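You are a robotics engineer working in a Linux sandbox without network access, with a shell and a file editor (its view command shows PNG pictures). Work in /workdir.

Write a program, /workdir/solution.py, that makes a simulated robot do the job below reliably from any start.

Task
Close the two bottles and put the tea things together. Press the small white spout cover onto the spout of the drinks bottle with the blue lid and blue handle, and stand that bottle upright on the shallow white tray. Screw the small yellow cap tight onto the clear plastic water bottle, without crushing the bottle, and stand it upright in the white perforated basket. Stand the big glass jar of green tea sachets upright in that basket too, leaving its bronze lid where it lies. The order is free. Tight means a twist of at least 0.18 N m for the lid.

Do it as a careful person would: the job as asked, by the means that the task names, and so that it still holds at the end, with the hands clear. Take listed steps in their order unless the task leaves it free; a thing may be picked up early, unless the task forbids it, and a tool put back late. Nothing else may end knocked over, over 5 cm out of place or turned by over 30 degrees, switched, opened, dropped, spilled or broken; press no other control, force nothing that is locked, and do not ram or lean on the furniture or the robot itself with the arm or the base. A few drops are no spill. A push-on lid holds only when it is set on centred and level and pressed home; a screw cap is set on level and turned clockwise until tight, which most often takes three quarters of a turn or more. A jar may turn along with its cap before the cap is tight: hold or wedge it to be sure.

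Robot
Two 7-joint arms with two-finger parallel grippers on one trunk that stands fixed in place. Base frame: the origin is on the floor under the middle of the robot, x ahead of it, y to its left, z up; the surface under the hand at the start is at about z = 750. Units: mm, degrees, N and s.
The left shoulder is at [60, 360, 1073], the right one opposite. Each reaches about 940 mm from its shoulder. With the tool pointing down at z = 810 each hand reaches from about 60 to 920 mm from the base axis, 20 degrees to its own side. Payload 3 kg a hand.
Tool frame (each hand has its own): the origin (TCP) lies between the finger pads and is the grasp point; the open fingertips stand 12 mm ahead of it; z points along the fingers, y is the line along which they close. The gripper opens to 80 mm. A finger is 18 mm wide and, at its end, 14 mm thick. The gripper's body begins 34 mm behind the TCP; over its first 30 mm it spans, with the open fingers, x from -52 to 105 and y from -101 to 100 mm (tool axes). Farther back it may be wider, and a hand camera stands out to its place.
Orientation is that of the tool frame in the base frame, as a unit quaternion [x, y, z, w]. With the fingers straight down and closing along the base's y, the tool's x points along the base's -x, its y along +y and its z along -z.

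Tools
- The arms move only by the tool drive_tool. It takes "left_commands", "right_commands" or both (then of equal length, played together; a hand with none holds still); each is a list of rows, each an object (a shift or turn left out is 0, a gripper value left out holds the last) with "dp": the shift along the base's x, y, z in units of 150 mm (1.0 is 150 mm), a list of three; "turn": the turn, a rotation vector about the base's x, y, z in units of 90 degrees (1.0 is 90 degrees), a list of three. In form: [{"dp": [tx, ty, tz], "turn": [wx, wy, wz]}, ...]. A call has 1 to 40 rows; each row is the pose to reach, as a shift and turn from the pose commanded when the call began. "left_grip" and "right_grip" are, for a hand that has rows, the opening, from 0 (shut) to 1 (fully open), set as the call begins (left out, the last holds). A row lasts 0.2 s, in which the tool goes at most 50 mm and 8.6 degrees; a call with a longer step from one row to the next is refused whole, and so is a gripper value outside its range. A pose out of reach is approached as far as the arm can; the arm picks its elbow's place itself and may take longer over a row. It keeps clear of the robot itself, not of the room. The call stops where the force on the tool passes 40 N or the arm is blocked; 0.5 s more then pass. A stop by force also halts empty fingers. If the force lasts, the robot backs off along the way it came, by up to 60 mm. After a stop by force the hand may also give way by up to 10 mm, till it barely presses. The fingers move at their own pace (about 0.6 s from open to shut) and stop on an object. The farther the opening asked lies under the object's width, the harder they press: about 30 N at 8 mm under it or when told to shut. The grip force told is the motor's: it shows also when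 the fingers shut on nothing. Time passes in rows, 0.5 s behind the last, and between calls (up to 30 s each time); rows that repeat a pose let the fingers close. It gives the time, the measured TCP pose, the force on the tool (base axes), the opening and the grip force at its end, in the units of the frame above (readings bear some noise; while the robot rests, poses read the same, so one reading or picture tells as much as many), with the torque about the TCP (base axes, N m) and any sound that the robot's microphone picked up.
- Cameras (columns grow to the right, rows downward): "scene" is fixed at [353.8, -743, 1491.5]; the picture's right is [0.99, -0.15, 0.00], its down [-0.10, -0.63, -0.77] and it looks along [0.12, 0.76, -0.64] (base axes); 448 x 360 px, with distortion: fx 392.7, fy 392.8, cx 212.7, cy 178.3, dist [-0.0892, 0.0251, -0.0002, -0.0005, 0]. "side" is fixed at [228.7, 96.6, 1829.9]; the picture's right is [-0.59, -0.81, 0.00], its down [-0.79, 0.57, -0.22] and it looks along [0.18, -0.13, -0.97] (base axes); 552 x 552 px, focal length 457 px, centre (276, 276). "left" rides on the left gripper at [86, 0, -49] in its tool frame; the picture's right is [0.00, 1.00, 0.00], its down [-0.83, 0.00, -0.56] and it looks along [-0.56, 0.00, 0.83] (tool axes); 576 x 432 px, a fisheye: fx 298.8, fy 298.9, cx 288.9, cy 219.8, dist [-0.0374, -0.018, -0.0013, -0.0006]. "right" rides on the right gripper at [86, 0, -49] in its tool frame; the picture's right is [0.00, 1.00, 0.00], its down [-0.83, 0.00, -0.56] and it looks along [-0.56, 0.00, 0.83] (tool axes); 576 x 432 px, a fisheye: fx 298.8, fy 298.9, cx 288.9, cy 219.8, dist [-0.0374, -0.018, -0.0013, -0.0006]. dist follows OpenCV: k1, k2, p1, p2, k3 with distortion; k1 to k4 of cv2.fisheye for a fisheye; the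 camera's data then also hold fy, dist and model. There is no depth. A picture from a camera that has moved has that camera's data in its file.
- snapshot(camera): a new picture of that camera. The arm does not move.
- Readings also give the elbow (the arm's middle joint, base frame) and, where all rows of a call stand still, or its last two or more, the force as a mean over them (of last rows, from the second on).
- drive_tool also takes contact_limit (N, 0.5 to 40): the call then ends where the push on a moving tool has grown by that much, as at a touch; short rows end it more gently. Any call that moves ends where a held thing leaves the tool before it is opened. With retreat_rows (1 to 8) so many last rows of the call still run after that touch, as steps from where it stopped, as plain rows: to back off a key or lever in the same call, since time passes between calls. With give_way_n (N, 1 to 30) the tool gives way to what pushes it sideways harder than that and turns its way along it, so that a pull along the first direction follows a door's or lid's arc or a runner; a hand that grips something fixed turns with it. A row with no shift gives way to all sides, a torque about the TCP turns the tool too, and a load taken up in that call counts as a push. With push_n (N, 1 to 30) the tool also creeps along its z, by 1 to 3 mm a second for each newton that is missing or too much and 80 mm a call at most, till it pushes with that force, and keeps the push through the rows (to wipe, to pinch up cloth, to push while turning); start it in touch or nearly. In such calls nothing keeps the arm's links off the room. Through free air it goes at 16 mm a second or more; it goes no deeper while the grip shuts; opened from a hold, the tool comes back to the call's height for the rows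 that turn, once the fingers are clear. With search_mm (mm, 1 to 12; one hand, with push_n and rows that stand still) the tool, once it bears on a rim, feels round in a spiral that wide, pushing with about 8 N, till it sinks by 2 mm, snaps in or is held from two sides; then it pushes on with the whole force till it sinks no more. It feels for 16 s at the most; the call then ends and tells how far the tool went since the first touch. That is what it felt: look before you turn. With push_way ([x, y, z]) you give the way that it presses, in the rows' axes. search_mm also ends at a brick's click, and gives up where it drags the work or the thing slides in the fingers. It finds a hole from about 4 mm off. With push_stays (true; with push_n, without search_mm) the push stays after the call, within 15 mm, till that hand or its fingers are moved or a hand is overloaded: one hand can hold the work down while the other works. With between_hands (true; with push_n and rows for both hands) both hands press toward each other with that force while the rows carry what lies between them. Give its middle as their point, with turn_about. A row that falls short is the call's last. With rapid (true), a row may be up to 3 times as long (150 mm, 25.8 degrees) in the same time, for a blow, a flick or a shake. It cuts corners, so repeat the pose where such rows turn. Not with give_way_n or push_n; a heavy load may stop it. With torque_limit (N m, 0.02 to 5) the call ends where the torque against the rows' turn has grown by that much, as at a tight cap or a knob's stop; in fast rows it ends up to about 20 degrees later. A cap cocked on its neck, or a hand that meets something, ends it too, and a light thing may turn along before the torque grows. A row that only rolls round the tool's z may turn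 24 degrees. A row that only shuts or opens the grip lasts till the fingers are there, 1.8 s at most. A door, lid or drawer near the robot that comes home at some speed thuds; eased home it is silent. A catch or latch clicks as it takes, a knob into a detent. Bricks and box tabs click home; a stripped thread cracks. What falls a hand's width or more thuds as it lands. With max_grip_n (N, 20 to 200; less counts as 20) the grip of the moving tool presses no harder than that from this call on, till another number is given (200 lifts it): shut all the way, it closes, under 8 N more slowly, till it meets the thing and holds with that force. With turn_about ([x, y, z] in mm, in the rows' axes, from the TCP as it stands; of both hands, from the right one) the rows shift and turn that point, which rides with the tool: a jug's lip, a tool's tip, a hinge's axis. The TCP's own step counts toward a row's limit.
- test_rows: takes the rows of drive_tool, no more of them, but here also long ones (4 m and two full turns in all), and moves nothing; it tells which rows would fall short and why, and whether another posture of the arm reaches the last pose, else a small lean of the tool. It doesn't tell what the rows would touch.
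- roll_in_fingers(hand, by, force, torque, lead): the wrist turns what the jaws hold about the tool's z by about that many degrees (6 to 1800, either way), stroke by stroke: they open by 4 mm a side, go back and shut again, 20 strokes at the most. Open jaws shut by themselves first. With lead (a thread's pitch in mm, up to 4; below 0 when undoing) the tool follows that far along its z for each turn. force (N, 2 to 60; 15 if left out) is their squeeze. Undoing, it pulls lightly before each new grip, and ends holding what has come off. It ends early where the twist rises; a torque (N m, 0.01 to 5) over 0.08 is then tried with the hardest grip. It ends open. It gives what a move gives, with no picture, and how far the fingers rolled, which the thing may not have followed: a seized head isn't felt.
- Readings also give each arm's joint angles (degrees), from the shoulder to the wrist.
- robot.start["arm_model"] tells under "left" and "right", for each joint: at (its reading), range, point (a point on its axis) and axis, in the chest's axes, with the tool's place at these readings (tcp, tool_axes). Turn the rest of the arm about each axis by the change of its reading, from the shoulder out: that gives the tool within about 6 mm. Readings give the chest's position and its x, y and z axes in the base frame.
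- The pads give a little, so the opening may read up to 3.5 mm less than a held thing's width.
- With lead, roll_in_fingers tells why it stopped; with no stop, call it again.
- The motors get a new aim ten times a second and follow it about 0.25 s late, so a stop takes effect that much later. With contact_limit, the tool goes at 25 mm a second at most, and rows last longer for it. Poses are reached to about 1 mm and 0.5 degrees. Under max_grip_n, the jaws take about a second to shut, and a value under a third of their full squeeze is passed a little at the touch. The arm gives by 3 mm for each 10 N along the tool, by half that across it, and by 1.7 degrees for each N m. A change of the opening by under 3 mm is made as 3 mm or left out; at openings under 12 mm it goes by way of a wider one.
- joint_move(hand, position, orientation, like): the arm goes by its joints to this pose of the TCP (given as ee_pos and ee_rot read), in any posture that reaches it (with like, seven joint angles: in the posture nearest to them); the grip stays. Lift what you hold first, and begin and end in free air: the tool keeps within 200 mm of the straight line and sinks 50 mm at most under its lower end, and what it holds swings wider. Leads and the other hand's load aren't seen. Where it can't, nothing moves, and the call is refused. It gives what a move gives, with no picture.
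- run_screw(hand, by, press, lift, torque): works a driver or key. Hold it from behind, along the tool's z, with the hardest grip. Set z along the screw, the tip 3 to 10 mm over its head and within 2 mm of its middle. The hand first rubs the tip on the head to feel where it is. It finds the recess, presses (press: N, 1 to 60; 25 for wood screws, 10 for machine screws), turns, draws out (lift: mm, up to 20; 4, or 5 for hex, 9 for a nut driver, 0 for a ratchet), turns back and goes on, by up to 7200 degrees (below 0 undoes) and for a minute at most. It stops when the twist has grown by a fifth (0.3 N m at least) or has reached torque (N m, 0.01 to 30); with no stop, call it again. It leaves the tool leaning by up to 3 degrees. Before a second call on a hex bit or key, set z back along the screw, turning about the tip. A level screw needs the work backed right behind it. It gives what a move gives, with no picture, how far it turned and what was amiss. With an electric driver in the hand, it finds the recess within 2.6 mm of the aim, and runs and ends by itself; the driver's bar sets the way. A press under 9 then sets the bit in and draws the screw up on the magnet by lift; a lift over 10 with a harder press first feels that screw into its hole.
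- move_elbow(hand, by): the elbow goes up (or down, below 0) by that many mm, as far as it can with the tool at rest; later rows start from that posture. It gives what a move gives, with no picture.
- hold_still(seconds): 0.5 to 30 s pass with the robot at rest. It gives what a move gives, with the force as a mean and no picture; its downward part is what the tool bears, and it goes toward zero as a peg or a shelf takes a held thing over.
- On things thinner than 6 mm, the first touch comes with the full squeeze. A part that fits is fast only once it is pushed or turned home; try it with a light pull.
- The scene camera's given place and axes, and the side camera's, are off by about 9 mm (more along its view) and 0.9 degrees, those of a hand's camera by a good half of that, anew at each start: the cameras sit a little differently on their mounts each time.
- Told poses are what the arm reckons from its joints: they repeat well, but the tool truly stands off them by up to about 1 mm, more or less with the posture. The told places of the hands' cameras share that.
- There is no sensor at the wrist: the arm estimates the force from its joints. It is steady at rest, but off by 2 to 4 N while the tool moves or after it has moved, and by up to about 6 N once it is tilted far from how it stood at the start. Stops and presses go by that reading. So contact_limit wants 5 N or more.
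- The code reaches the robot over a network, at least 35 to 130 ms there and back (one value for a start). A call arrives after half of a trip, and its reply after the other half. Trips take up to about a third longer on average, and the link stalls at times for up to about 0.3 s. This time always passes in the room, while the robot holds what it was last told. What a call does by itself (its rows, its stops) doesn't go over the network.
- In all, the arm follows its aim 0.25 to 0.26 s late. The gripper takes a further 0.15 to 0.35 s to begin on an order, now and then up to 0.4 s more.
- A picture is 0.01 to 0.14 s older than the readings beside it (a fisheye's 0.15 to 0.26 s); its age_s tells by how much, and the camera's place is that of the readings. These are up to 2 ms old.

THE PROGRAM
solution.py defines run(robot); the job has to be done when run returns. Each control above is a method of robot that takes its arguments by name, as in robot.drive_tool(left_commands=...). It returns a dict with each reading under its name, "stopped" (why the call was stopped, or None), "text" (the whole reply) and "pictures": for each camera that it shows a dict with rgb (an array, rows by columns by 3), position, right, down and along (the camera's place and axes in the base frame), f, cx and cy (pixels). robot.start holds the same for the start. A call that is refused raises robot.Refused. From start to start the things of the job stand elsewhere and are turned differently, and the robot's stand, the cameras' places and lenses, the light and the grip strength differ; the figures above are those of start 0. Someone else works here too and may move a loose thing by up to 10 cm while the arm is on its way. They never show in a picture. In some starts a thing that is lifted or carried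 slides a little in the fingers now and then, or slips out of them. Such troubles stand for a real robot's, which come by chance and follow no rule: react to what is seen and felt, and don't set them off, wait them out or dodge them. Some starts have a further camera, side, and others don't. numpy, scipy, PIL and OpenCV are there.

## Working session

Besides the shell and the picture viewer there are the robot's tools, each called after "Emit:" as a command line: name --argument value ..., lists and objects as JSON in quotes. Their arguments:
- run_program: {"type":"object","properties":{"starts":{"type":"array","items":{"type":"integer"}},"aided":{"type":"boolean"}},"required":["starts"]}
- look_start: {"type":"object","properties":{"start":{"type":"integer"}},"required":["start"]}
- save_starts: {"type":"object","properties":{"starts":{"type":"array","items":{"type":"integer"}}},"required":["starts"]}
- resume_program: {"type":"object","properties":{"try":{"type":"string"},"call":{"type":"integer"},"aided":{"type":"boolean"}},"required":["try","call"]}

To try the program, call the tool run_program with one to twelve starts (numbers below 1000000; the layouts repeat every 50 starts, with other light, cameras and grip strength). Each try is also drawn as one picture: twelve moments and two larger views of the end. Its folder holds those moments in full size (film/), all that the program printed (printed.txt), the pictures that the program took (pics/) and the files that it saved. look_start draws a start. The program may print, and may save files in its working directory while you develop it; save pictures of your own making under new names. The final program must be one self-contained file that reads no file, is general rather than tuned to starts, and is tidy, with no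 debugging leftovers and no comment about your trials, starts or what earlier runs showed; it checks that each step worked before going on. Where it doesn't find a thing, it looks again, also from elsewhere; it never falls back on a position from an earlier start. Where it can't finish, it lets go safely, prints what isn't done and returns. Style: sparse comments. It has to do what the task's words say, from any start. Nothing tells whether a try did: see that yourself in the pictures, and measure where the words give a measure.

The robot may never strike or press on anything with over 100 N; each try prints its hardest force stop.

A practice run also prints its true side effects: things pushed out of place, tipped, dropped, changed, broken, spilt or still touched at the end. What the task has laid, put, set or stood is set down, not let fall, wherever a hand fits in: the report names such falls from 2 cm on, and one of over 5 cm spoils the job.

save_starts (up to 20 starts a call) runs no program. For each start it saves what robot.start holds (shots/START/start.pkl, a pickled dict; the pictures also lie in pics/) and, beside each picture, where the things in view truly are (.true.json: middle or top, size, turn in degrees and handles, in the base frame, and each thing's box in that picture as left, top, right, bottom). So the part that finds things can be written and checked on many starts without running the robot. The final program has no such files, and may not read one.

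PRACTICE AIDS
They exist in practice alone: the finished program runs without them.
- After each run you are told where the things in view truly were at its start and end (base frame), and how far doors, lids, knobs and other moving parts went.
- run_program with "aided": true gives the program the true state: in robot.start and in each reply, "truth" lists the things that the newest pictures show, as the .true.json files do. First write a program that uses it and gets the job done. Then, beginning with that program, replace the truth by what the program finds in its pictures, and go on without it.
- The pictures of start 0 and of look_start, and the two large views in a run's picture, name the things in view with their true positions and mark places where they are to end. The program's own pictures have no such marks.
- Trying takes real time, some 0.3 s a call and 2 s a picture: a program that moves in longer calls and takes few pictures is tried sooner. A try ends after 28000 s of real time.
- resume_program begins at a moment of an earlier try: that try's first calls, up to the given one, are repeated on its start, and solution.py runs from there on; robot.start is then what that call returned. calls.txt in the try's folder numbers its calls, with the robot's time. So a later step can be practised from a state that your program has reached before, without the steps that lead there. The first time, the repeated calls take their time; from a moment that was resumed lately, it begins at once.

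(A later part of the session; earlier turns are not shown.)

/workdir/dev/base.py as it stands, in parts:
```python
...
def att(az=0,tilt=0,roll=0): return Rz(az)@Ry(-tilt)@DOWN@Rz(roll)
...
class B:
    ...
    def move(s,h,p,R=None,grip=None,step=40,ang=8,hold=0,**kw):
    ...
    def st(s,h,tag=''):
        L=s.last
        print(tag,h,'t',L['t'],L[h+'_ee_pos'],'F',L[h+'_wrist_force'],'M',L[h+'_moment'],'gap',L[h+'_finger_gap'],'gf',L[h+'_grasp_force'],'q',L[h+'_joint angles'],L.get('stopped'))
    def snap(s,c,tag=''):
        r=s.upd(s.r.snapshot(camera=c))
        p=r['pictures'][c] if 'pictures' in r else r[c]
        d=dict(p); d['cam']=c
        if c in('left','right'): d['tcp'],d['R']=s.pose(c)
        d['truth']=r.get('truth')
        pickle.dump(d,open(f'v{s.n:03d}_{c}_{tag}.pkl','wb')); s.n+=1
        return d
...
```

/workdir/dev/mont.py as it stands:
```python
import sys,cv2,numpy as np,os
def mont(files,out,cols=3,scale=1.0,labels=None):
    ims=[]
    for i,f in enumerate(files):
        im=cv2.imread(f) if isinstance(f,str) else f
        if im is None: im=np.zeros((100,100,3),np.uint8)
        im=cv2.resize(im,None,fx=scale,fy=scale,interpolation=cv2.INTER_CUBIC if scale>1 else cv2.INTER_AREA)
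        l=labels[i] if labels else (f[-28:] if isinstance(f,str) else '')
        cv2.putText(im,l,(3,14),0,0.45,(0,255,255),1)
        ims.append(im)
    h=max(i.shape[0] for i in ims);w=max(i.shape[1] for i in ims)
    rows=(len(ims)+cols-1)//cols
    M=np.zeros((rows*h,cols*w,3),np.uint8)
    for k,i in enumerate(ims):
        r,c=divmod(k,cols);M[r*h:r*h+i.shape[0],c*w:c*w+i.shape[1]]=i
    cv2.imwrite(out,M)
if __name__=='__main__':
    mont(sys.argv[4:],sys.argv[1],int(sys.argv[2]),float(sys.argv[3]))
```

View /workdir/view/a.png

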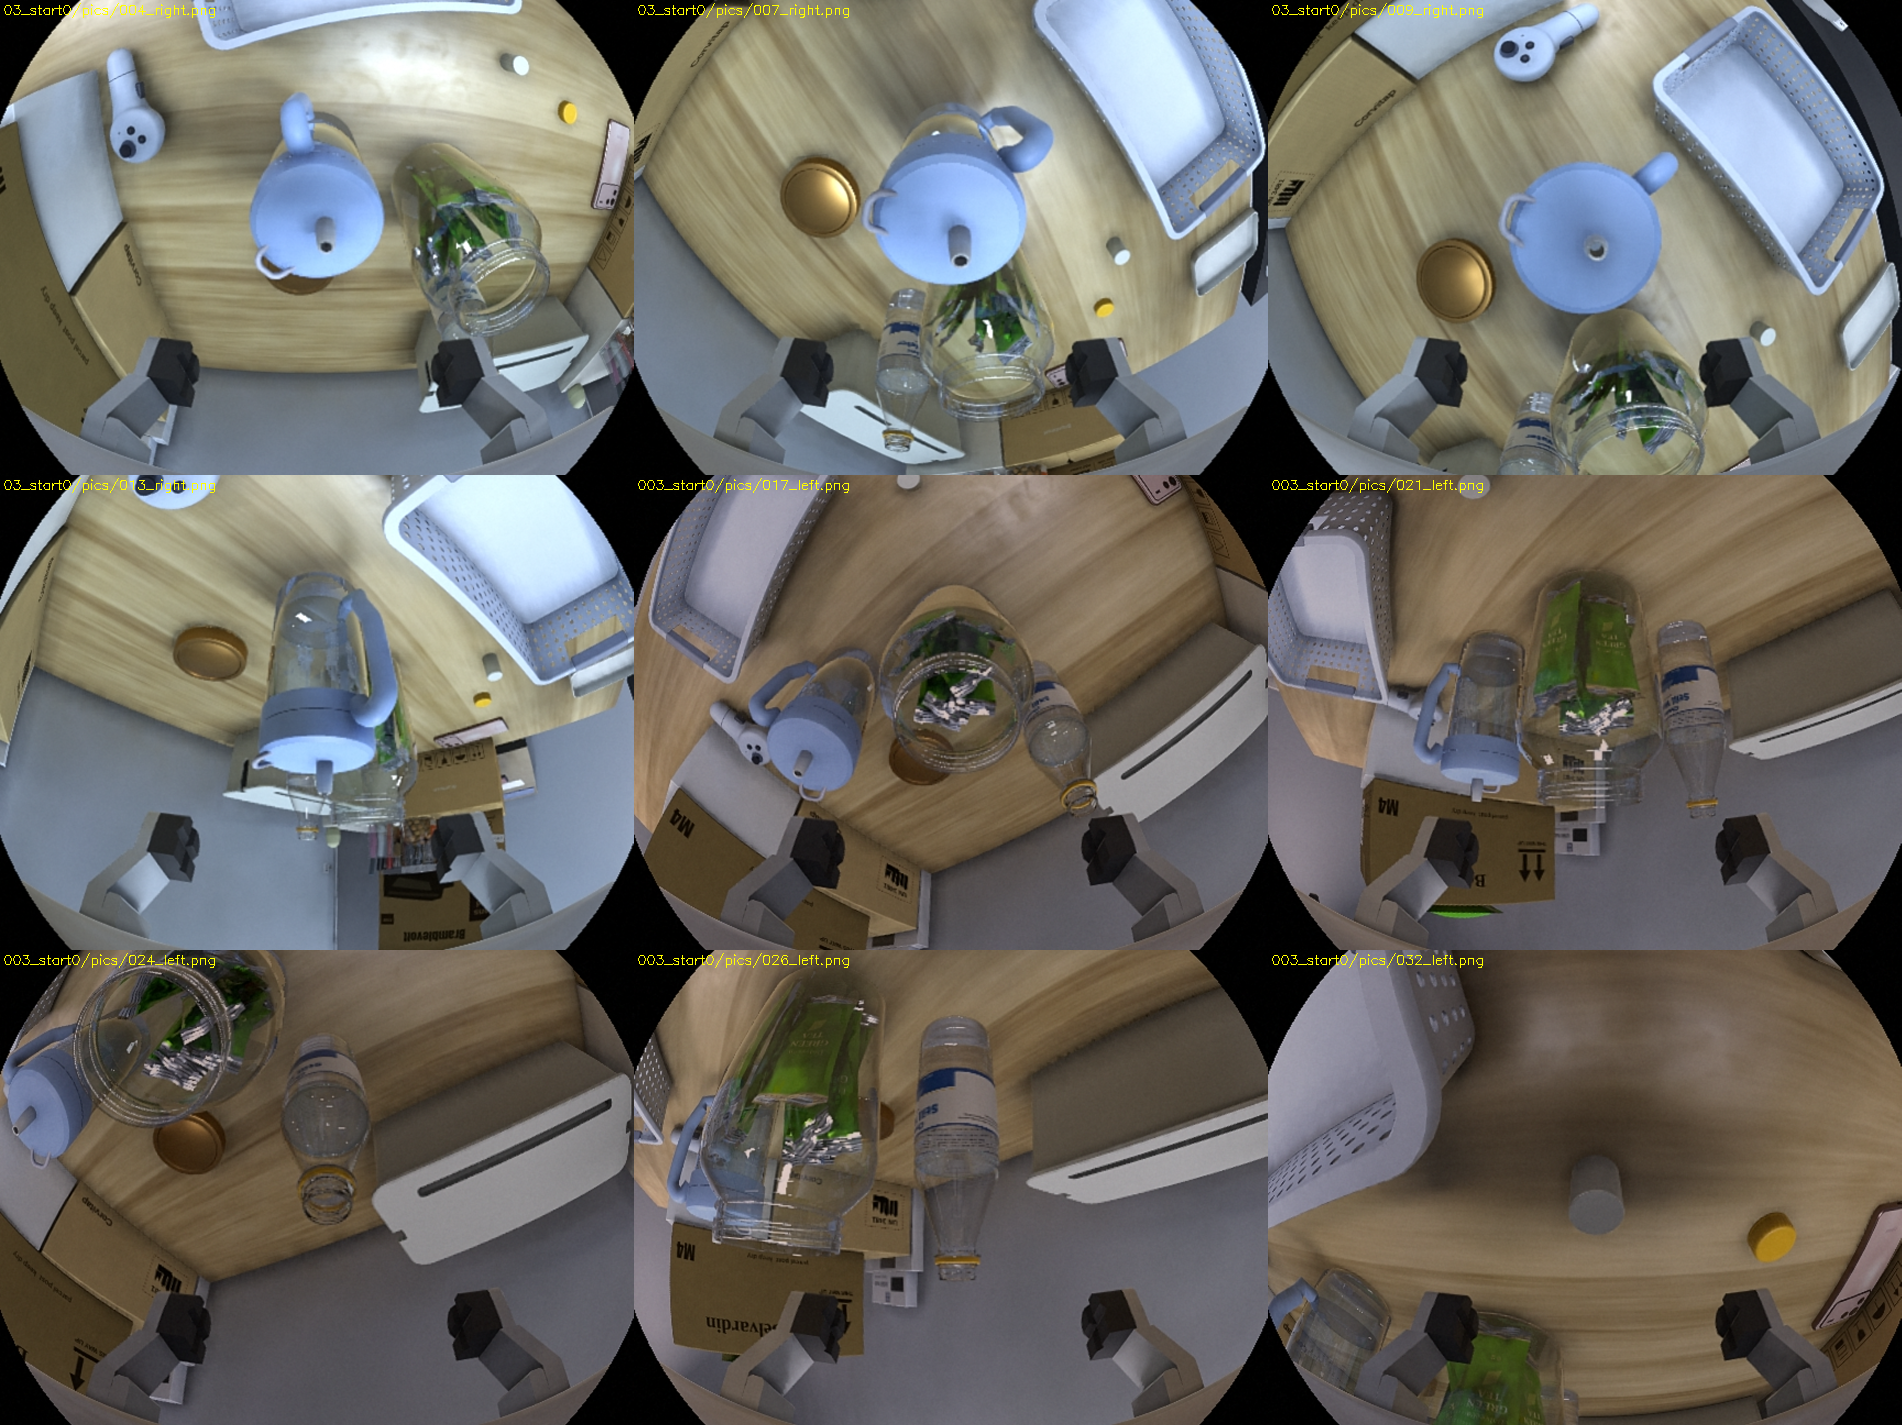

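```bash
cd /workdir; cat > dev/vis0.py <<'E'
import numpy as np, cv2, pickle, glob
from scipy.spatial.transform import Rotation as Rot
from scipy.optimize import least_squares
np.set_printoptions(precision=2,suppress=True,linewidth=160)
class V:
    def __init__(s,d,corr=None):
        s.d=d; s.rgb=d['rgb']; s.cam=d['cam']
        s.R0=np.array([d['right'],d['down'],d['along']],float).T
        u,_,vt=np.linalg.svd(s.R0); s.R0=u@vt
        s.p0=np.array(d['position'],float)
        s.f=np.array([d['f'],d.get('fy',d['f'])]); s.c=np.array([d['cx'],d['cy']]); s.k=np.array(d['dist'])
        s.set(np.zeros(6) if corr is None else corr)
    def set(s,c):
        s.p=s.p0+s.R0@c[:3]; s.R=s.R0@Rot.from_rotvec(c[3:6],degrees=True).as_matrix()
    def proj(s,P):
        q=(np.asarray(P,float)-s.p)@s.R
        r=np.hypot(q[...,0],q[...,1])+1e-9; t=np.arctan2(r,q[...,2]); t2=t*t;k=s.k
        td=t*(1+t2*(k[0]+t2*(k[1]+t2*(k[2]+t2*k[3]))))
        return q[...,:2]*(td/r)[...,None]*s.f+s.c
    def cray(s,uv):
        m=(np.asarray(uv,float)-s.c)/s.f; td=np.hypot(m[...,0],m[...,1])+1e-9; t=td.copy();k=s.k
        for _ in range(8):
            t2=t*t; t=td/(1+t2*(k[0]+t2*(k[1]+t2*(k[2]+t2*k[3]))))
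        return np.concatenate([m*(np.sin(t)/td)[...,None],np.cos(t)[...,None]],-1)
    def ray(s,uv): return s.cray(uv)@s.R.T
    def onz(s,uv,z):
        r=s.ray(uv); return s.p+r*((z-s.p[2])/r[...,2])[...,None]
    def ortho(s,c,z,half,res):
        g=np.arange(-half,half+1e-6,res); X,Y=np.meshgrid(c[0]+g,c[1]-g)
        uv=s.proj(np.stack([X,Y,np.full_like(X,z)],-1)).astype(np.float32)
        return cv2.remap(s.rgb,uv[...,0],uv[...,1],cv2.INTER_CUBIC)
    def plane(s,o,a,b,ra,rb,res):
        A,B=np.meshgrid(np.arange(ra[0],ra[1],res),np.arange(rb[1],rb[0],-res))
        uv=s.proj(np.array(o)+A[...,None]*np.array(a)+B[...,None]*np.array(b)).astype(np.float32)
        return cv2.remap(s.rgb,uv[...,0],uv[...,1],cv2.INTER_CUBIC)
def load(run,cam=None):
    vs=[V(pickle.load(open(f,'rb'))) for f in sorted(glob.glob(run+'/v*.pkl')) if cam is None or '_'+cam+'_' in f]
    return vs
def feats(v):
    g=cv2.cvtColor(v.rgb,cv2.COLOR_RGB2GRAY)
    m=np.zeros_like(g); cv2.circle(m,(int(v.c[0]),int(v.c[1])),280,255,-1)
    m[300:,60:200]=0; m[300:,380:520]=0; m[400:]=0
    sift=cv2.SIFT_create(contrastThreshold=0.012,enable_precise_upscale=True)
    k,d=sift.detectAndCompute(g,m)
    d=np.sqrt(d/d.sum(1,keepdims=True))
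    v.uv=np.array([x.pt for x in k]); v.des=d; v.sz=np.array([x.size for x in k])
def calib(vs,verbose=True,off=0):
    for v in vs: v.set(np.zeros(6)); feats(v)
    M=[]
    for i,a in enumerate(vs):
        for j,b in enumerate(vs):
            if j<=i: continue
            base=b.p-a.p
            if np.linalg.norm(base)<15: continue
            D=2-2*a.des@b.des.T
            nn=D.argmin(1); back=D.argmin(0); ds=np.partition(D,1,axis=1)
            ok=(back[nn]==np.arange(len(nn)))&(ds[:,0]<0.7*ds[:,1])
            ia=np.nonzero(ok)[0]; ib=nn[ia]
            for x,y in zip(ia,ib): M.append((i,j,*a.cray(a.uv[x]+off),*b.cray(b.uv[y]+off),max(a.sz[x],b.sz[y])))
    M=np.array(M); I=M[:,0].astype(int); J=M[:,1].astype(int)
    R0=np.array([v.R0 for v in vs]); P0=np.array([v.p0 for v in vs])
    def res(c):
        R=R0@Rot.from_rotvec(c[3:6],degrees=True).as_matrix(); P=P0+R0@c[:3]
        a=np.einsum('nij,nj->ni',R[I],M[:,2:5]); b=np.einsum('nij,nj->ni',R[J],M[:,5:8]); t=P[J]-P[I]
        na=np.cross(t,a); nb=np.cross(t,b)
        return 299*np.sum(na*b,1)/np.sqrt((na**2).sum(1)+(nb**2).sum(1))
    c=np.zeros(6); w=1/np.maximum(1,M[:,8]/3)
    for sc in (4,2,1,0.5,0.4):
        k=np.abs(res(c))<sc*4
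        r=least_squares(lambda c:np.r_[(res(c)*w)[k]/sc,c[:3]/5,c[3:]/0.5],c,loss='cauchy'); c=r.x
    e=res(c); cov=np.linalg.inv(r.jac.T@r.jac)
    if verbose: print(len(M),'inl',(abs(e)<1).sum(),'med',np.median(abs(e[k])).round(2),'c',c,'sd',np.sqrt(np.diag(cov)))
    for v in vs: v.set(c)
    return c
E
cat > dev/t1.py <<'E'
from vis0 import *
for cam in('right','left'):
    vs=load('runs/003_start0',cam); calib(vs)
    calib(vs,off=0.5)
E
time python3 dev/t1.py
```

```text
451 inl 177 med 0.46 c [ 0.57  0.37 -4.99 -0.48  0.22  0.  ] sd [0.67 0.81 3.57 0.1  0.1  0.08]
451 inl 177 med 0.47 c [ 0.47  0.17 -5.62 -0.41  0.13 -0.  ] sd [0.68 0.8  3.64 0.1  0.1  0.07]
943 inl 303 med 0.41 c [ 5.74  0.27  0.36  0.09 -0.51  0.3 ] sd [1.64 1.31 0.72 0.16 0.09 0.08]
943 inl 305 med 0.42 c [ 5.89  0.1   0.33  0.2  -0.62  0.33] sd [1.52 1.35 0.72 0.16 0.09 0.08]
real	0m2.595s
user	0m3.798s
sys	0m0.249s
```

```bash
cd /workdir; cat > dev/meas.py <<'E'
from vis0 import *
from mont import mont
def cut(v,c,ra,rz,res,grid=10,a=None):
    if a is None:
        d=np.array(c[:2])-v.p[:2]; d/=np.linalg.norm(d); a=[d[1],-d[0],0]
    im=v.plane([c[0],c[1],0],a,[0,0,1],ra,rz,res)[...,::-1].copy()
    im=cv2.convertScaleAbs(im,alpha=150/np.percentile(im,70))
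    for z in range(int(np.ceil(rz[0]/grid)*grid),rz[1],grid):
        y=int(round((rz[1]-z)/res)); cv2.line(im,(0,y),(12,y),(0,0,255),1); cv2.putText(im,str(z),(14,y+4),0,0.35,(0,0,255),1)
        for x in range(int(np.ceil(ra[0]/grid)*grid),ra[1],grid):
            cv2.circle(im,(int(round((x-ra[0])/res)),y),1,(0,0,255) if x else (0,255,0),-1)
    return im
E
cat > dev/t1.py <<'E'
from meas import *
r=load('runs/003_start0','right'); calib(r); l=load('runs/003_start0','left'); calib(l)
h=np.radians(-168)
ims=[cut(r[3],[664,-179],(-90,90),(740,980),0.33),cut(l[2],[705,-38],(-90,90),(740,980),0.33),cut(l[4],[823,-7],(-90,90),(740,980),0.33)]
mont(ims,'view/a.png',3,1)
E
python3 dev/t1.py
```

```text
451 inl 177 med 0.46 c [ 0.57  0.37 -4.99 -0.48  0.22  0.  ] sd [0.67 0.81 3.57 0.1  0.1  0.08]
943 inl 303 med 0.41 c [ 5.74  0.27  0.36  0.09 -0.51  0.3 ] sd [1.64 1.31 0.72 0.16 0.09 0.08]
```

View /workdir/view/a.png

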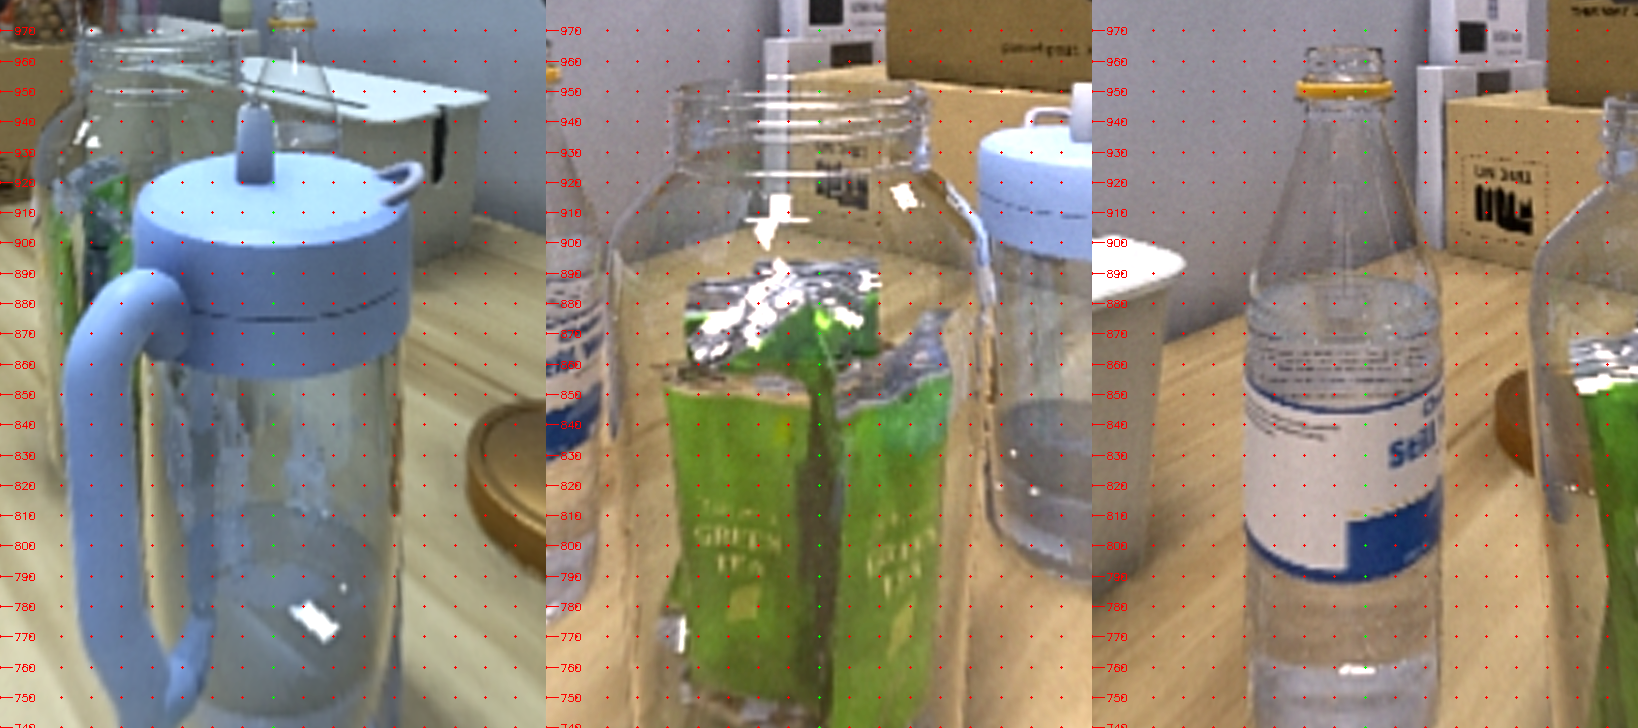

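```bash
cd /workdir; cat >> dev/meas.py <<'E'
def top(v,c,z,half,res,grid=10,circles=()):
    im=v.ortho(c,z,half,res)[...,::-1].copy()
    im=cv2.convertScaleAbs(im,alpha=150/np.percentile(im,70))
    for x in range(-int(half//grid)*grid,int(half)+1,grid):
        for y in range(-int(half//grid)*grid,int(half)+1,grid):
            cv2.circle(im,(int(round((x+half)/res)),int(round((half-y)/res))),1,(0,0,255) if x and y else (0,255,0),-1)
    for r in circles: cv2.circle(im,(int(half/res*16),)*2,int(r/res*16),(0,255,255),1,cv2.LINE_AA,4)
    return im
E
cat > dev/t1.py <<'E'
from meas import *
import json
r=load('runs/003_start0','right'); calib(r); l=load('runs/003_start0','left'); calib(l)
c=[665.5,-177.6]
ims=[top(r[2],c,921,70,0.3,circles=[41]),top(r[1],c,921,70,0.3,circles=[41]),top(r[0],c,921,70,0.3,circles=[41]),top(r[1],c,943,70,0.3),top(l[0],[705,-38],950,70,0.3,circles=[40]),top(l[1],[705,-38],950,70,0.3,circles=[40]),top(l[3],[705,-38],950,70,0.3,circles=[40]),top(l[3],[823,-7],950,35,0.15,circles=[16])]
mont(ims,'view/a.png',4,1)
S={}
for f in glob.glob('shots/*/pics/*.true.json'):
    for t in json.load(open(f))['things']:
        if 'size' in t: S.setdefault(t['name'],set()).add((tuple(t['size']),tuple(t.get('foot_top_z',())) if 'sachet' not in t['name'] else 0))
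for k,v in S.items(): print(k,v)
E
python3 dev/t1.py
```

```text
451 inl 177 med 0.46 c [ 0.57  0.37 -4.99 -0.48  0.22  0.  ] sd [0.67 0.81 3.57 0.1  0.1  0.08]
943 inl 303 med 0.41 c [ 5.74  0.27  0.36  0.09 -0.51  0.3 ] sd [1.64 1.31 0.72 0.16 0.09 0.08]
blue bottle lid {((89.0, 91.0, 46.0), (897.0, 943.0))}
water bottle {((64.0, 64.0, 213.0), (750.0, 963.0))}
blue drinks bottle {((124.0, 82.0, 162.0), (750.0, 912.0))}
shallow white tray {((170.0, 110.0, 22.0), (750.0, 772.0))}
white basket {((230.0, 144.0), ())}
big glass jar {((125.0, 125.0, 200.0), (750.0, 950.0))}
white plastic basket {((287.0, 199.0, 81.0), (750.0, 831.0))}
tea sachet {((44.0, 128.0, 11.0), 0)}
lid {((32.0, 32.0, 13.0), (750.0, 763.0))}
white spout cover {((23.0, 23.0, 31.0), (750.0, 781.0))}
biscuit tub lid {((89.0, 89.0, 15.0), (1017.0, 1032.0))}
biscuit tub {((82.0, 82.0, 126.0), (903.0, 1029.0))}
tall open carton {((220.0, 335.0, 376.0), (903.0, 1279.0))}
pink pen cap {((13.0, 13.0, 42.0), (990.0, 1034.0))}
red pen cap {((14.0, 13.0, 42.0), (977.0, 1022.0))}
green bag of rice crackers {((125.0, 175.0, 40.0), (1125.0, 1165.0))}
red pen {((10.0, 10.0, 120.0), (905.0, 1016.0))}
pink phone {((77.0, 160.0, 10.0), (750.0, 759.0))}
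game controller {((72.0, 139.0, 46.0), (750.0, 796.0))}
big parcel {((300.0, 405.0, 220.0), (905.0, 1125.0))}
black marker {((15.0, 15.0, 122.0), (904.0, 1022.0))}
black marker cap {((19.0, 18.0, 42.0), (978.0, 1028.0))}
clear pen holder {((64.0, 62.0, 88.0), (903.0, 991.0))}
big white box {((280.0, 215.0, 155.0), (750.0, 905.0))}
pink pen {((10.0, 10.0, 124.0), (906.0, 1029.0))}
```

View /workdir/view/a.png

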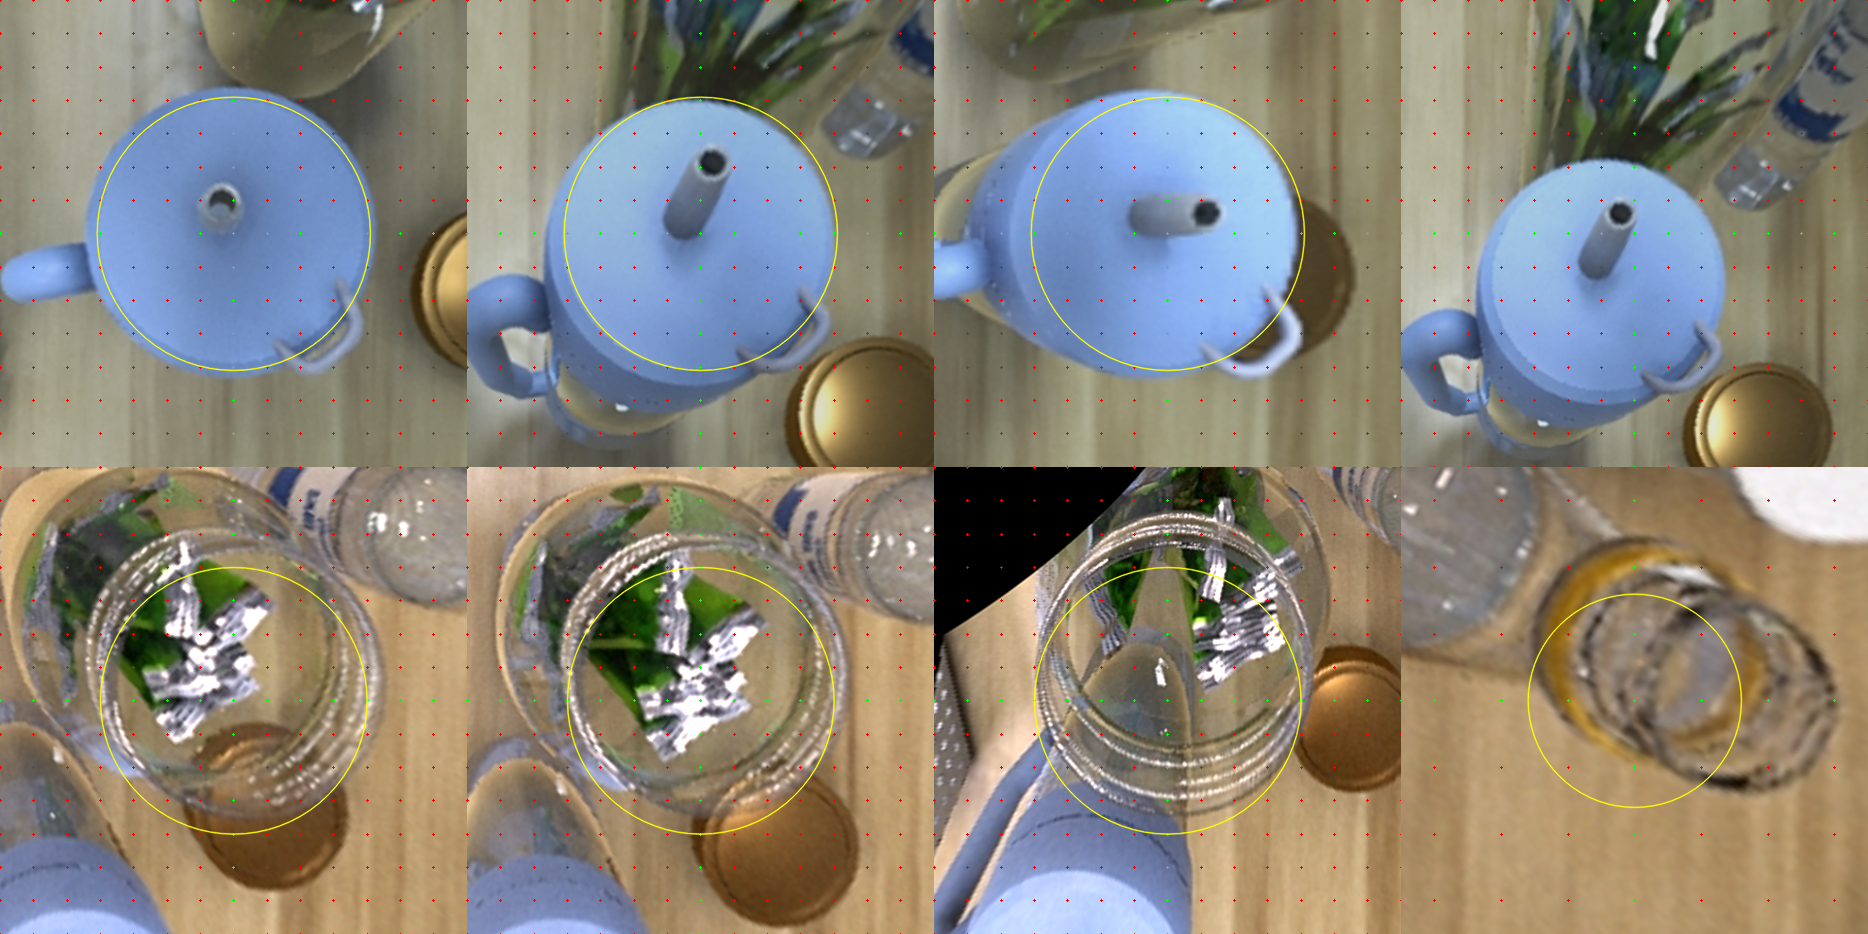

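```bash
cd /workdir; cat > dev/e2.py <<'E'
def run(robot):
    b=B(robot)
    b.move('left',[420,250,1200],att()); b.move('left',[330,430,1150],att())
    b.move('right',[420,-250,1200],att()); b.move('right',[330,-430,1150],att())
    for h,s in(('left',1),('right',-1)):
        for p,az,tilt in [((400,220,1150),0,-30),((540,180,1130),0,0),((560,20,1100),55,0),((600,120,1100),0,-20),((600,200,1100),-75,-5),((620,100,1100),-150,-10),((560,120,1080),-60,-25),((430,150,1080),-30,10)]:
            b.move(h,[p[0],p[1]*s,p[2]],att(az*s,tilt),hold=1); b.st(h); print('   elbow',b.last[h+'_elbow']); b.snap(h,'sv')
        b.move(h,[330,430*s,1150],att())
E
cat dev/base.py dev/e2.py > solution.py
```

```text
(no output)
```

Emit:
run_program --starts '[5,17]'

```text
start 5: the program ran to its end; ended at 51 s after 38 calls; force stops 0; side effects: none; picture: runs/004_start5/film.png
truly, at the start (base frame, mm): blue bottle lid middle [621.0, -210.0, 920.0], turned 146.0 degrees; water bottle middle [777.0, 292.0, 856.0], turned -155.0 degrees; blue drinks bottle middle [605.0, -198.0, 831.0], turned 146.0 degrees; shallow white tray middle [330.0, 293.0, 761.0], turned -90.0 degrees; white basket top [310.0, -152.0, 753.0], turned -107.0 degrees; big glass jar middle [655.0, 11.0, 850.0], turned -90.0 degrees; green bag of rice crackers middle [695.0, -470.0, 1145.0], turned -88.0 degrees; tall carton inner long flap middle [726.0, 441.0, 1288.0], turned to 168.3 degrees (shut 0.0, open 175.0); tea sachet middle [612.0, 23.0, 819.0], turned 79.0 degrees; lid middle [530.0, 200.0, 756.0], turned -90.0 degrees; tea sachet middle [648.0, 44.0, 818.0], turned -154.0 degrees; white spout cover middle [490.0, 90.0, 765.0], turned -90.0 degrees; tea sachet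 middle [623.0, 7.0, 822.0], turned -79.0 degrees; biscuit tub lid middle [767.0, 439.0, 1025.0], turned -90.0 degrees; tea sachet middle [651.0, 6.0, 821.0], turned 79.0 degrees; tea sachet middle [675.0, 15.0, 817.0], turned 34.0 degrees
truly, at the end (base frame, mm): blue bottle lid middle [621.0, -210.0, 920.0], turned 146.0 degrees; water bottle middle [777.0, 292.0, 856.0], turned -155.0 degrees; blue drinks bottle middle [605.0, -198.0, 831.0], turned 146.0 degrees; shallow white tray middle [330.0, 293.0, 761.0], turned -90.0 degrees; white basket top [310.0, -152.0, 753.0], turned -107.0 degrees; big glass jar middle [655.0, 11.0, 850.0], turned -90.0 degrees; green bag of rice crackers middle [695.0, -470.0, 1145.0], turned -88.0 degrees; tall carton near short flap middle [634.0, 618.0, 1276.0], turned to -0.0 degrees (shut 0.0, open 175.0); big parcel middle [699.0, -545.0, 1015.0], turned -93.0 degrees; tall carton inner long flap middle [726.0, 441.0, 1288.0], turned to 168.3 degrees (shut 0.0, open 175.0); big white box middle [591.0, -535.0, 827.0], turned -92.0 degrees; controller grip button middle [529.0, -318.0, 770.0], slid to -0.0 (shut 0.0, open 3.0); controller thumb stick middle [588.0, -330.0, 802.0], turned to 0.0 degrees (shut 0.0, open 22.0); game controller middle [539.0, -324.0, 773.0], turned -88.0 degrees
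truly, parts that move: tall carton inner long flap turns from 0 (shut) to 175 (open) degrees: 168.3 at the start, 168.3 to 168.3 on the way, 168.3 at the end; controller thumb stick turns from 0 (shut) to 22 (open) degrees: 0 at the start, 0 to 0 on the way, 0 at the end; tall carton near short flap turns from 0 (shut) to 175 (open) degrees: -0 at the start, -0 to -0 on the way, -0 at the end; controller grip button slides from 0 (shut) to 3 (open) mm: -0 at the start, -0 to -0 on the way, -0 at the end; controller power button slides from 0 (shut) to 1 (open) mm: -0 at the start, -0 to -0 on the way, -0 at the end; controller menu button slides from 0 (shut) to 1 (open) mm: -0 at the start, -0 to -0 on the way, -0 at the end
1397.2]
 left t 12.5 [559.7, 19.6, 1100.0] F [-0.5, -0.1, -0.5] M [0.21, -0.12, -0.04] gap 79.9 gf 0.1 q [19.9, 9.1, 15.4, 103.0, -2.9, 68.5, 91.1] None
   elbow [173.0, 296.0, 1373.1]
 left t 15.1 [600.2, 120.6, 1100.4] F [0.6, 1.5, -3.5] M [-0.11, -0.08, 0.2] gap 79.9 gf 0.0 q [8.6, 19.8, 15.4, 86.1, 2.7, 93.4, 23.5] None
   elbow [236.1, 311.0, 1344.0]
 left t 17.9 [599.9, 200.2, 1100.1] F [-0.2, 2.1, -0.6] M [0.02, -0.1, 0.22] gap 79.9 gf 0.0 q [0.6, 3.3, 17.6, 109.7, -5.7, 70.1, -54.7] None
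   elbow [156.1, 334.0, 1383.9]
 left t 20.9 [619.6, 99.4, 1099.9] F [-1.5, 2.3, 0.4] M [-0.16, -0.26, 0.04] gap 79.9 gf 0.1 q [4.1, 8.7, 24.4, 105.5, -13.4, 61.9, -116.2] None
   elbow [178.8, 316.9, 1373.7]
 left t 24.1 [560.3, 120.5, 1080.1] F [1.0, 1.4, -1.3] M [0.02, 0.02, 0.22] gap 79.9 gf 0.1 q [14.1, 15.4, 18.1, 95.7, -15.9, 92.6, -24.7] None
   elbow [208.1, 296.0, 1357.2]
 left t 26.3 [429.9, 150.5, 1080.2] F [-1.9, 1.5, 0.2] M [-0.1, -0.34, 0.16] gap 79.9 gf 0.1 q [13.1, -28.2, 15.7, 147.6, 10.0, 49.8, -8.0] None
   elbow [-22.9, 356.0, 1389.0]
 right t 30.6 [400.1, -219.7, 1150.2] F [-0.4, -1.7, -1.5] M [-0.19, -0.08, -0.27] gap 79.9 gf 0.1 q [15.7, -15.3, 1.3, 121.5, 9.0, 102.6, 16.4] None
   elbow [56.0, -358.9, 1400.0]
 right t 32.4 [539.5, -179.5, 1129.6] F [-0.9, 0.1, -0.5] M [-0.06, -0.11, 0.09] gap 79.9 gf 0.2 q [15.6, -8.3, 4.7, 119.4, 0.8, 68.9, 20.0] None
   elbow [92.8, -344.0, 1398.0]
 right t 34.7 [559.9, -20.5, 1100.5] F [-0.5, 0.4, -1.7] M [-0.06, 0.04, 0.01] gap 79.9 gf 0.0 q [22.4, 8.9, 12.7, 103.1, -2.3, 68.3, 90.8] None
   elbow [171.9, -294.0, 1372.8]
 right t 37.2 [600.2, -120.7, 1099.4] F [-3.0, -0.9, -1.7] M [-0.2, -0.12, 0.03] gap 79.9 gf 0.0 q [10.7, 19.4, 12.7, 86.5, 3.9, 93.0, 23.1] None
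   elbow [234.0, -309.0, 1344.0]
 right t 40.1 [600.2, -199.8, 1100.9] F [0.0, 0.7, -2.2] M [-0.16, -0.01, -0.05] gap 79.9 gf 0.1 q [3.3, 2.9, 14.9, 110.1, -5.7, 69.5, -54.8] None
   elbow [154.0, -332.9, 1385.4]
 right t 43.0 [620.2, -99.4, 1099.5] F [-0.3, -0.6, -1.5] M [-0.19, 0.0, -0.05] gap 79.9 gf 0.1 q [6.6, 8.7, 21.7, 105.3, -13.2, 62.2, -116.6] None
   elbow [179.0, -314.9, 1374.0]
 right t 46.3 [559.5, -120.1, 1080.5] F [-0.2, -2.2, 0.6] M [0.12, 0.06, 0.0] gap 79.9 gf 0.0 q [16.2, 15.1, 15.9, 95.8, -15.5, 92.6, -25.1] None
   elbow [206.1, -294.1, 1357.0]
 right t 48.4 [430.6, -150.1, 1079.8] F [0.8, -0.3, -1.1] M [0.15, 0.09, -0.04] gap 79.9 gf 0.2 q [15.1, -27.8, 13.8, 147.5, 8.8, 49.6, -7.0] None
   elbow [-19.1, -360.9, 1389.9]

start 17: the program ran to its end; ended at 51 s after 38 calls; force stops 0; side effects: none; picture: runs/004_start17/film.png
truly, at the start (base frame, mm): blue bottle lid middle [783.0, -215.0, 920.0], turned 21.0 degrees; water bottle middle [966.0, 300.0, 856.0], turned -59.0 degrees; blue drinks bottle middle [802.0, -209.0, 831.0], turned 21.0 degrees; shallow white tray middle [488.0, 304.0, 761.0], turned 59.0 degrees; white basket top [610.0, -150.0, 753.0], turned -90.0 degrees; big glass jar middle [855.0, 11.0, 850.0], turned -90.0 degrees; white plastic basket middle [610.0, -150.0, 790.0], turned -90.0 degrees
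truly, at the end (base frame, mm): blue bottle lid middle [783.0, -215.0, 920.0], turned 21.0 degrees; water bottle middle [966.0, 300.0, 856.0], turned -59.0 degrees; blue drinks bottle middle [802.0, -209.0, 831.0], turned 21.0 degrees; shallow white tray middle [488.0, 304.0, 761.0], turned 59.0 degrees; white basket top [610.0, -150.0, 753.0], turned -90.0 degrees; big glass jar middle [855.0, 11.0, 850.0], turned -90.0 degrees
truly, parts that move: controller grip button slides from 0 (shut) to 3 (open) mm: -0 at the start, -0 to -0 on the way, -0 at the end; controller thumb stick turns from 0 (shut) to 22 (open) degrees: 0 at the start, 0 to 0 on the way, 0 at the end; controller power button slides from 0 (shut) to 1 (open) mm: -0 at the start, -0 to -0 on the way, -0 at the end; controller menu button slides from 0 (shut) to 1 (open) mm: -0 at the start, -0 to -0 on the way, -0 at the end
39.2, 1396.8]
 left t 12.3 [560.4, 19.3, 1099.8] F [-0.9, 1.2, 2.0] M [-0.04, -0.09, 0.43] gap 80.0 gf 0.1 q [17.1, 9.3, 18.4, 102.8, -3.3, 68.5, 91.6] None
   elbow [174.9, 297.0, 1372.1]
 left t 14.8 [599.2, 121.2, 1099.7] F [-2.9, 0.8, 0.8] M [-0.11, -0.26, 0.23] gap 80.0 gf 0.0 q [5.9, 19.4, 18.4, 87.0, 2.1, 92.6, 24.3] None
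   elbow [234.9, 316.1, 1345.2]
 left t 17.8 [600.3, 199.5, 1100.0] F [-0.8, 1.6, 1.3] M [-0.33, -0.22, 0.33] gap 80.0 gf 0.1 q [-2.3, 3.4, 20.7, 109.6, -6.0, 70.1, -54.4] None
   elbow [156.9, 334.9, 1384.0]
 left t 20.7 [620.3, 99.6, 1100.0] F [0.2, 1.5, 1.1] M [0.02, 0.18, 0.13] gap 80.0 gf 0.0 q [1.3, 8.9, 27.3, 105.5, -14.1, 61.9, -115.9] None
   elbow [180.1, 319.1, 1373.9]
 left t 24.0 [559.5, 120.6, 1080.2] F [0.5, 0.2, 0.5] M [-0.03, -0.08, 0.28] gap 80.0 gf 0.0 q [11.9, 15.3, 20.7, 95.9, -16.4, 92.6, -24.3] None
   elbow [208.9, 298.9, 1357.0]
 left t 26.1 [430.8, 149.8, 1080.5] F [-0.1, -0.1, 1.7] M [0.02, -0.02, 0.13] gap 80.0 gf 0.1 q [9.7, -28.4, 18.8, 147.0, 12.3, 50.6, -9.9] None
   elbow [-25.0, 347.8, 1387.9]
 right t 30.6 [400.0, -219.9, 1149.7] F [0.6, -0.2, -1.3] M [0.09, 0.2, 0.03] gap 80.0 gf 0.0 q [8.9, -15.5, 7.4, 121.6, 9.8, 102.7, 15.0] None
   elbow [53.1, -350.1, 1398.9]
 right t 32.3 [540.2, -180.1, 1130.7] F [-0.7, -0.2, -1.1] M [0.08, 0.02, 0.16] gap 80.0 gf 0.1 q [9.0, -8.3, 10.8, 118.9, 2.0, 69.4, 19.2] None
   elbow [92.0, -339.1, 1397.2]
 right t 34.6 [560.1, -19.7, 1099.8] F [-1.1, -0.4, -1.7] M [0.01, -0.16, 0.24] gap 80.0 gf 0.1 q [16.7, 9.3, 18.8, 102.9, -3.6, 68.4, 91.5] None
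   elbow [175.1, -297.8, 1372.0]
 right t 37.2 [599.6, -120.5, 1100.2] F [-0.2, -0.5, -0.9] M [-0.07, 0.04, 0.06] gap 80.0 gf 0.1 q [5.6, 19.9, 18.9, 86.4, 2.1, 93.2, 24.3] None
   elbow [237.9, -315.9, 1342.9]
 right t 40.1 [600.6, -200.0, 1099.7] F [-1.1, 1.3, -2.7] M [-0.13, 0.08, 0.08] gap 80.0 gf 0.2 q [-2.8, 3.1, 21.0, 110.1, -5.8, 69.4, -54.3] None
   elbow [156.0, -334.9, 1384.1]
 right t 43.0 [619.8, -99.7, 1099.6] F [-0.9, -1.2, -0.4] M [0.08, -0.02, 0.02] gap 80.0 gf 0.1 q [1.1, 9.1, 27.6, 105.3, -14.4, 62.3, -115.9] None
   elbow [180.8, -319.0, 1374.1]
 right t 46.3 [559.9, -120.3, 1080.7] F [1.0, 0.0, -1.1] M [0.0, 0.13, -0.09] gap 80.0 gf 0.0 q [11.7, 15.4, 20.9, 95.8, -16.5, 92.6, -24.1] None
   elbow [208.9, -299.0, 1357.2]
 right t 48.5 [429.8, -149.7, 1080.1] F [-0.3, -1.7, -0.7] M [0.22, -0.12, 0.12] gap 80.0 gf 0.1 q [9.3, -28.4, 19.3, 147.0, 12.4, 51.0, -10.0] None
   elbow [-25.1, -345.9, 1387.9]
```

```bash
cd /workdir; python3 dev/mont.py view/a.png 4 0.8 $(ls runs/004_start17/pics/0*_left.png | tail -8) $(ls runs/004_start17/pics/0*_right.png | tail -8)
```

```text
(no output)
```

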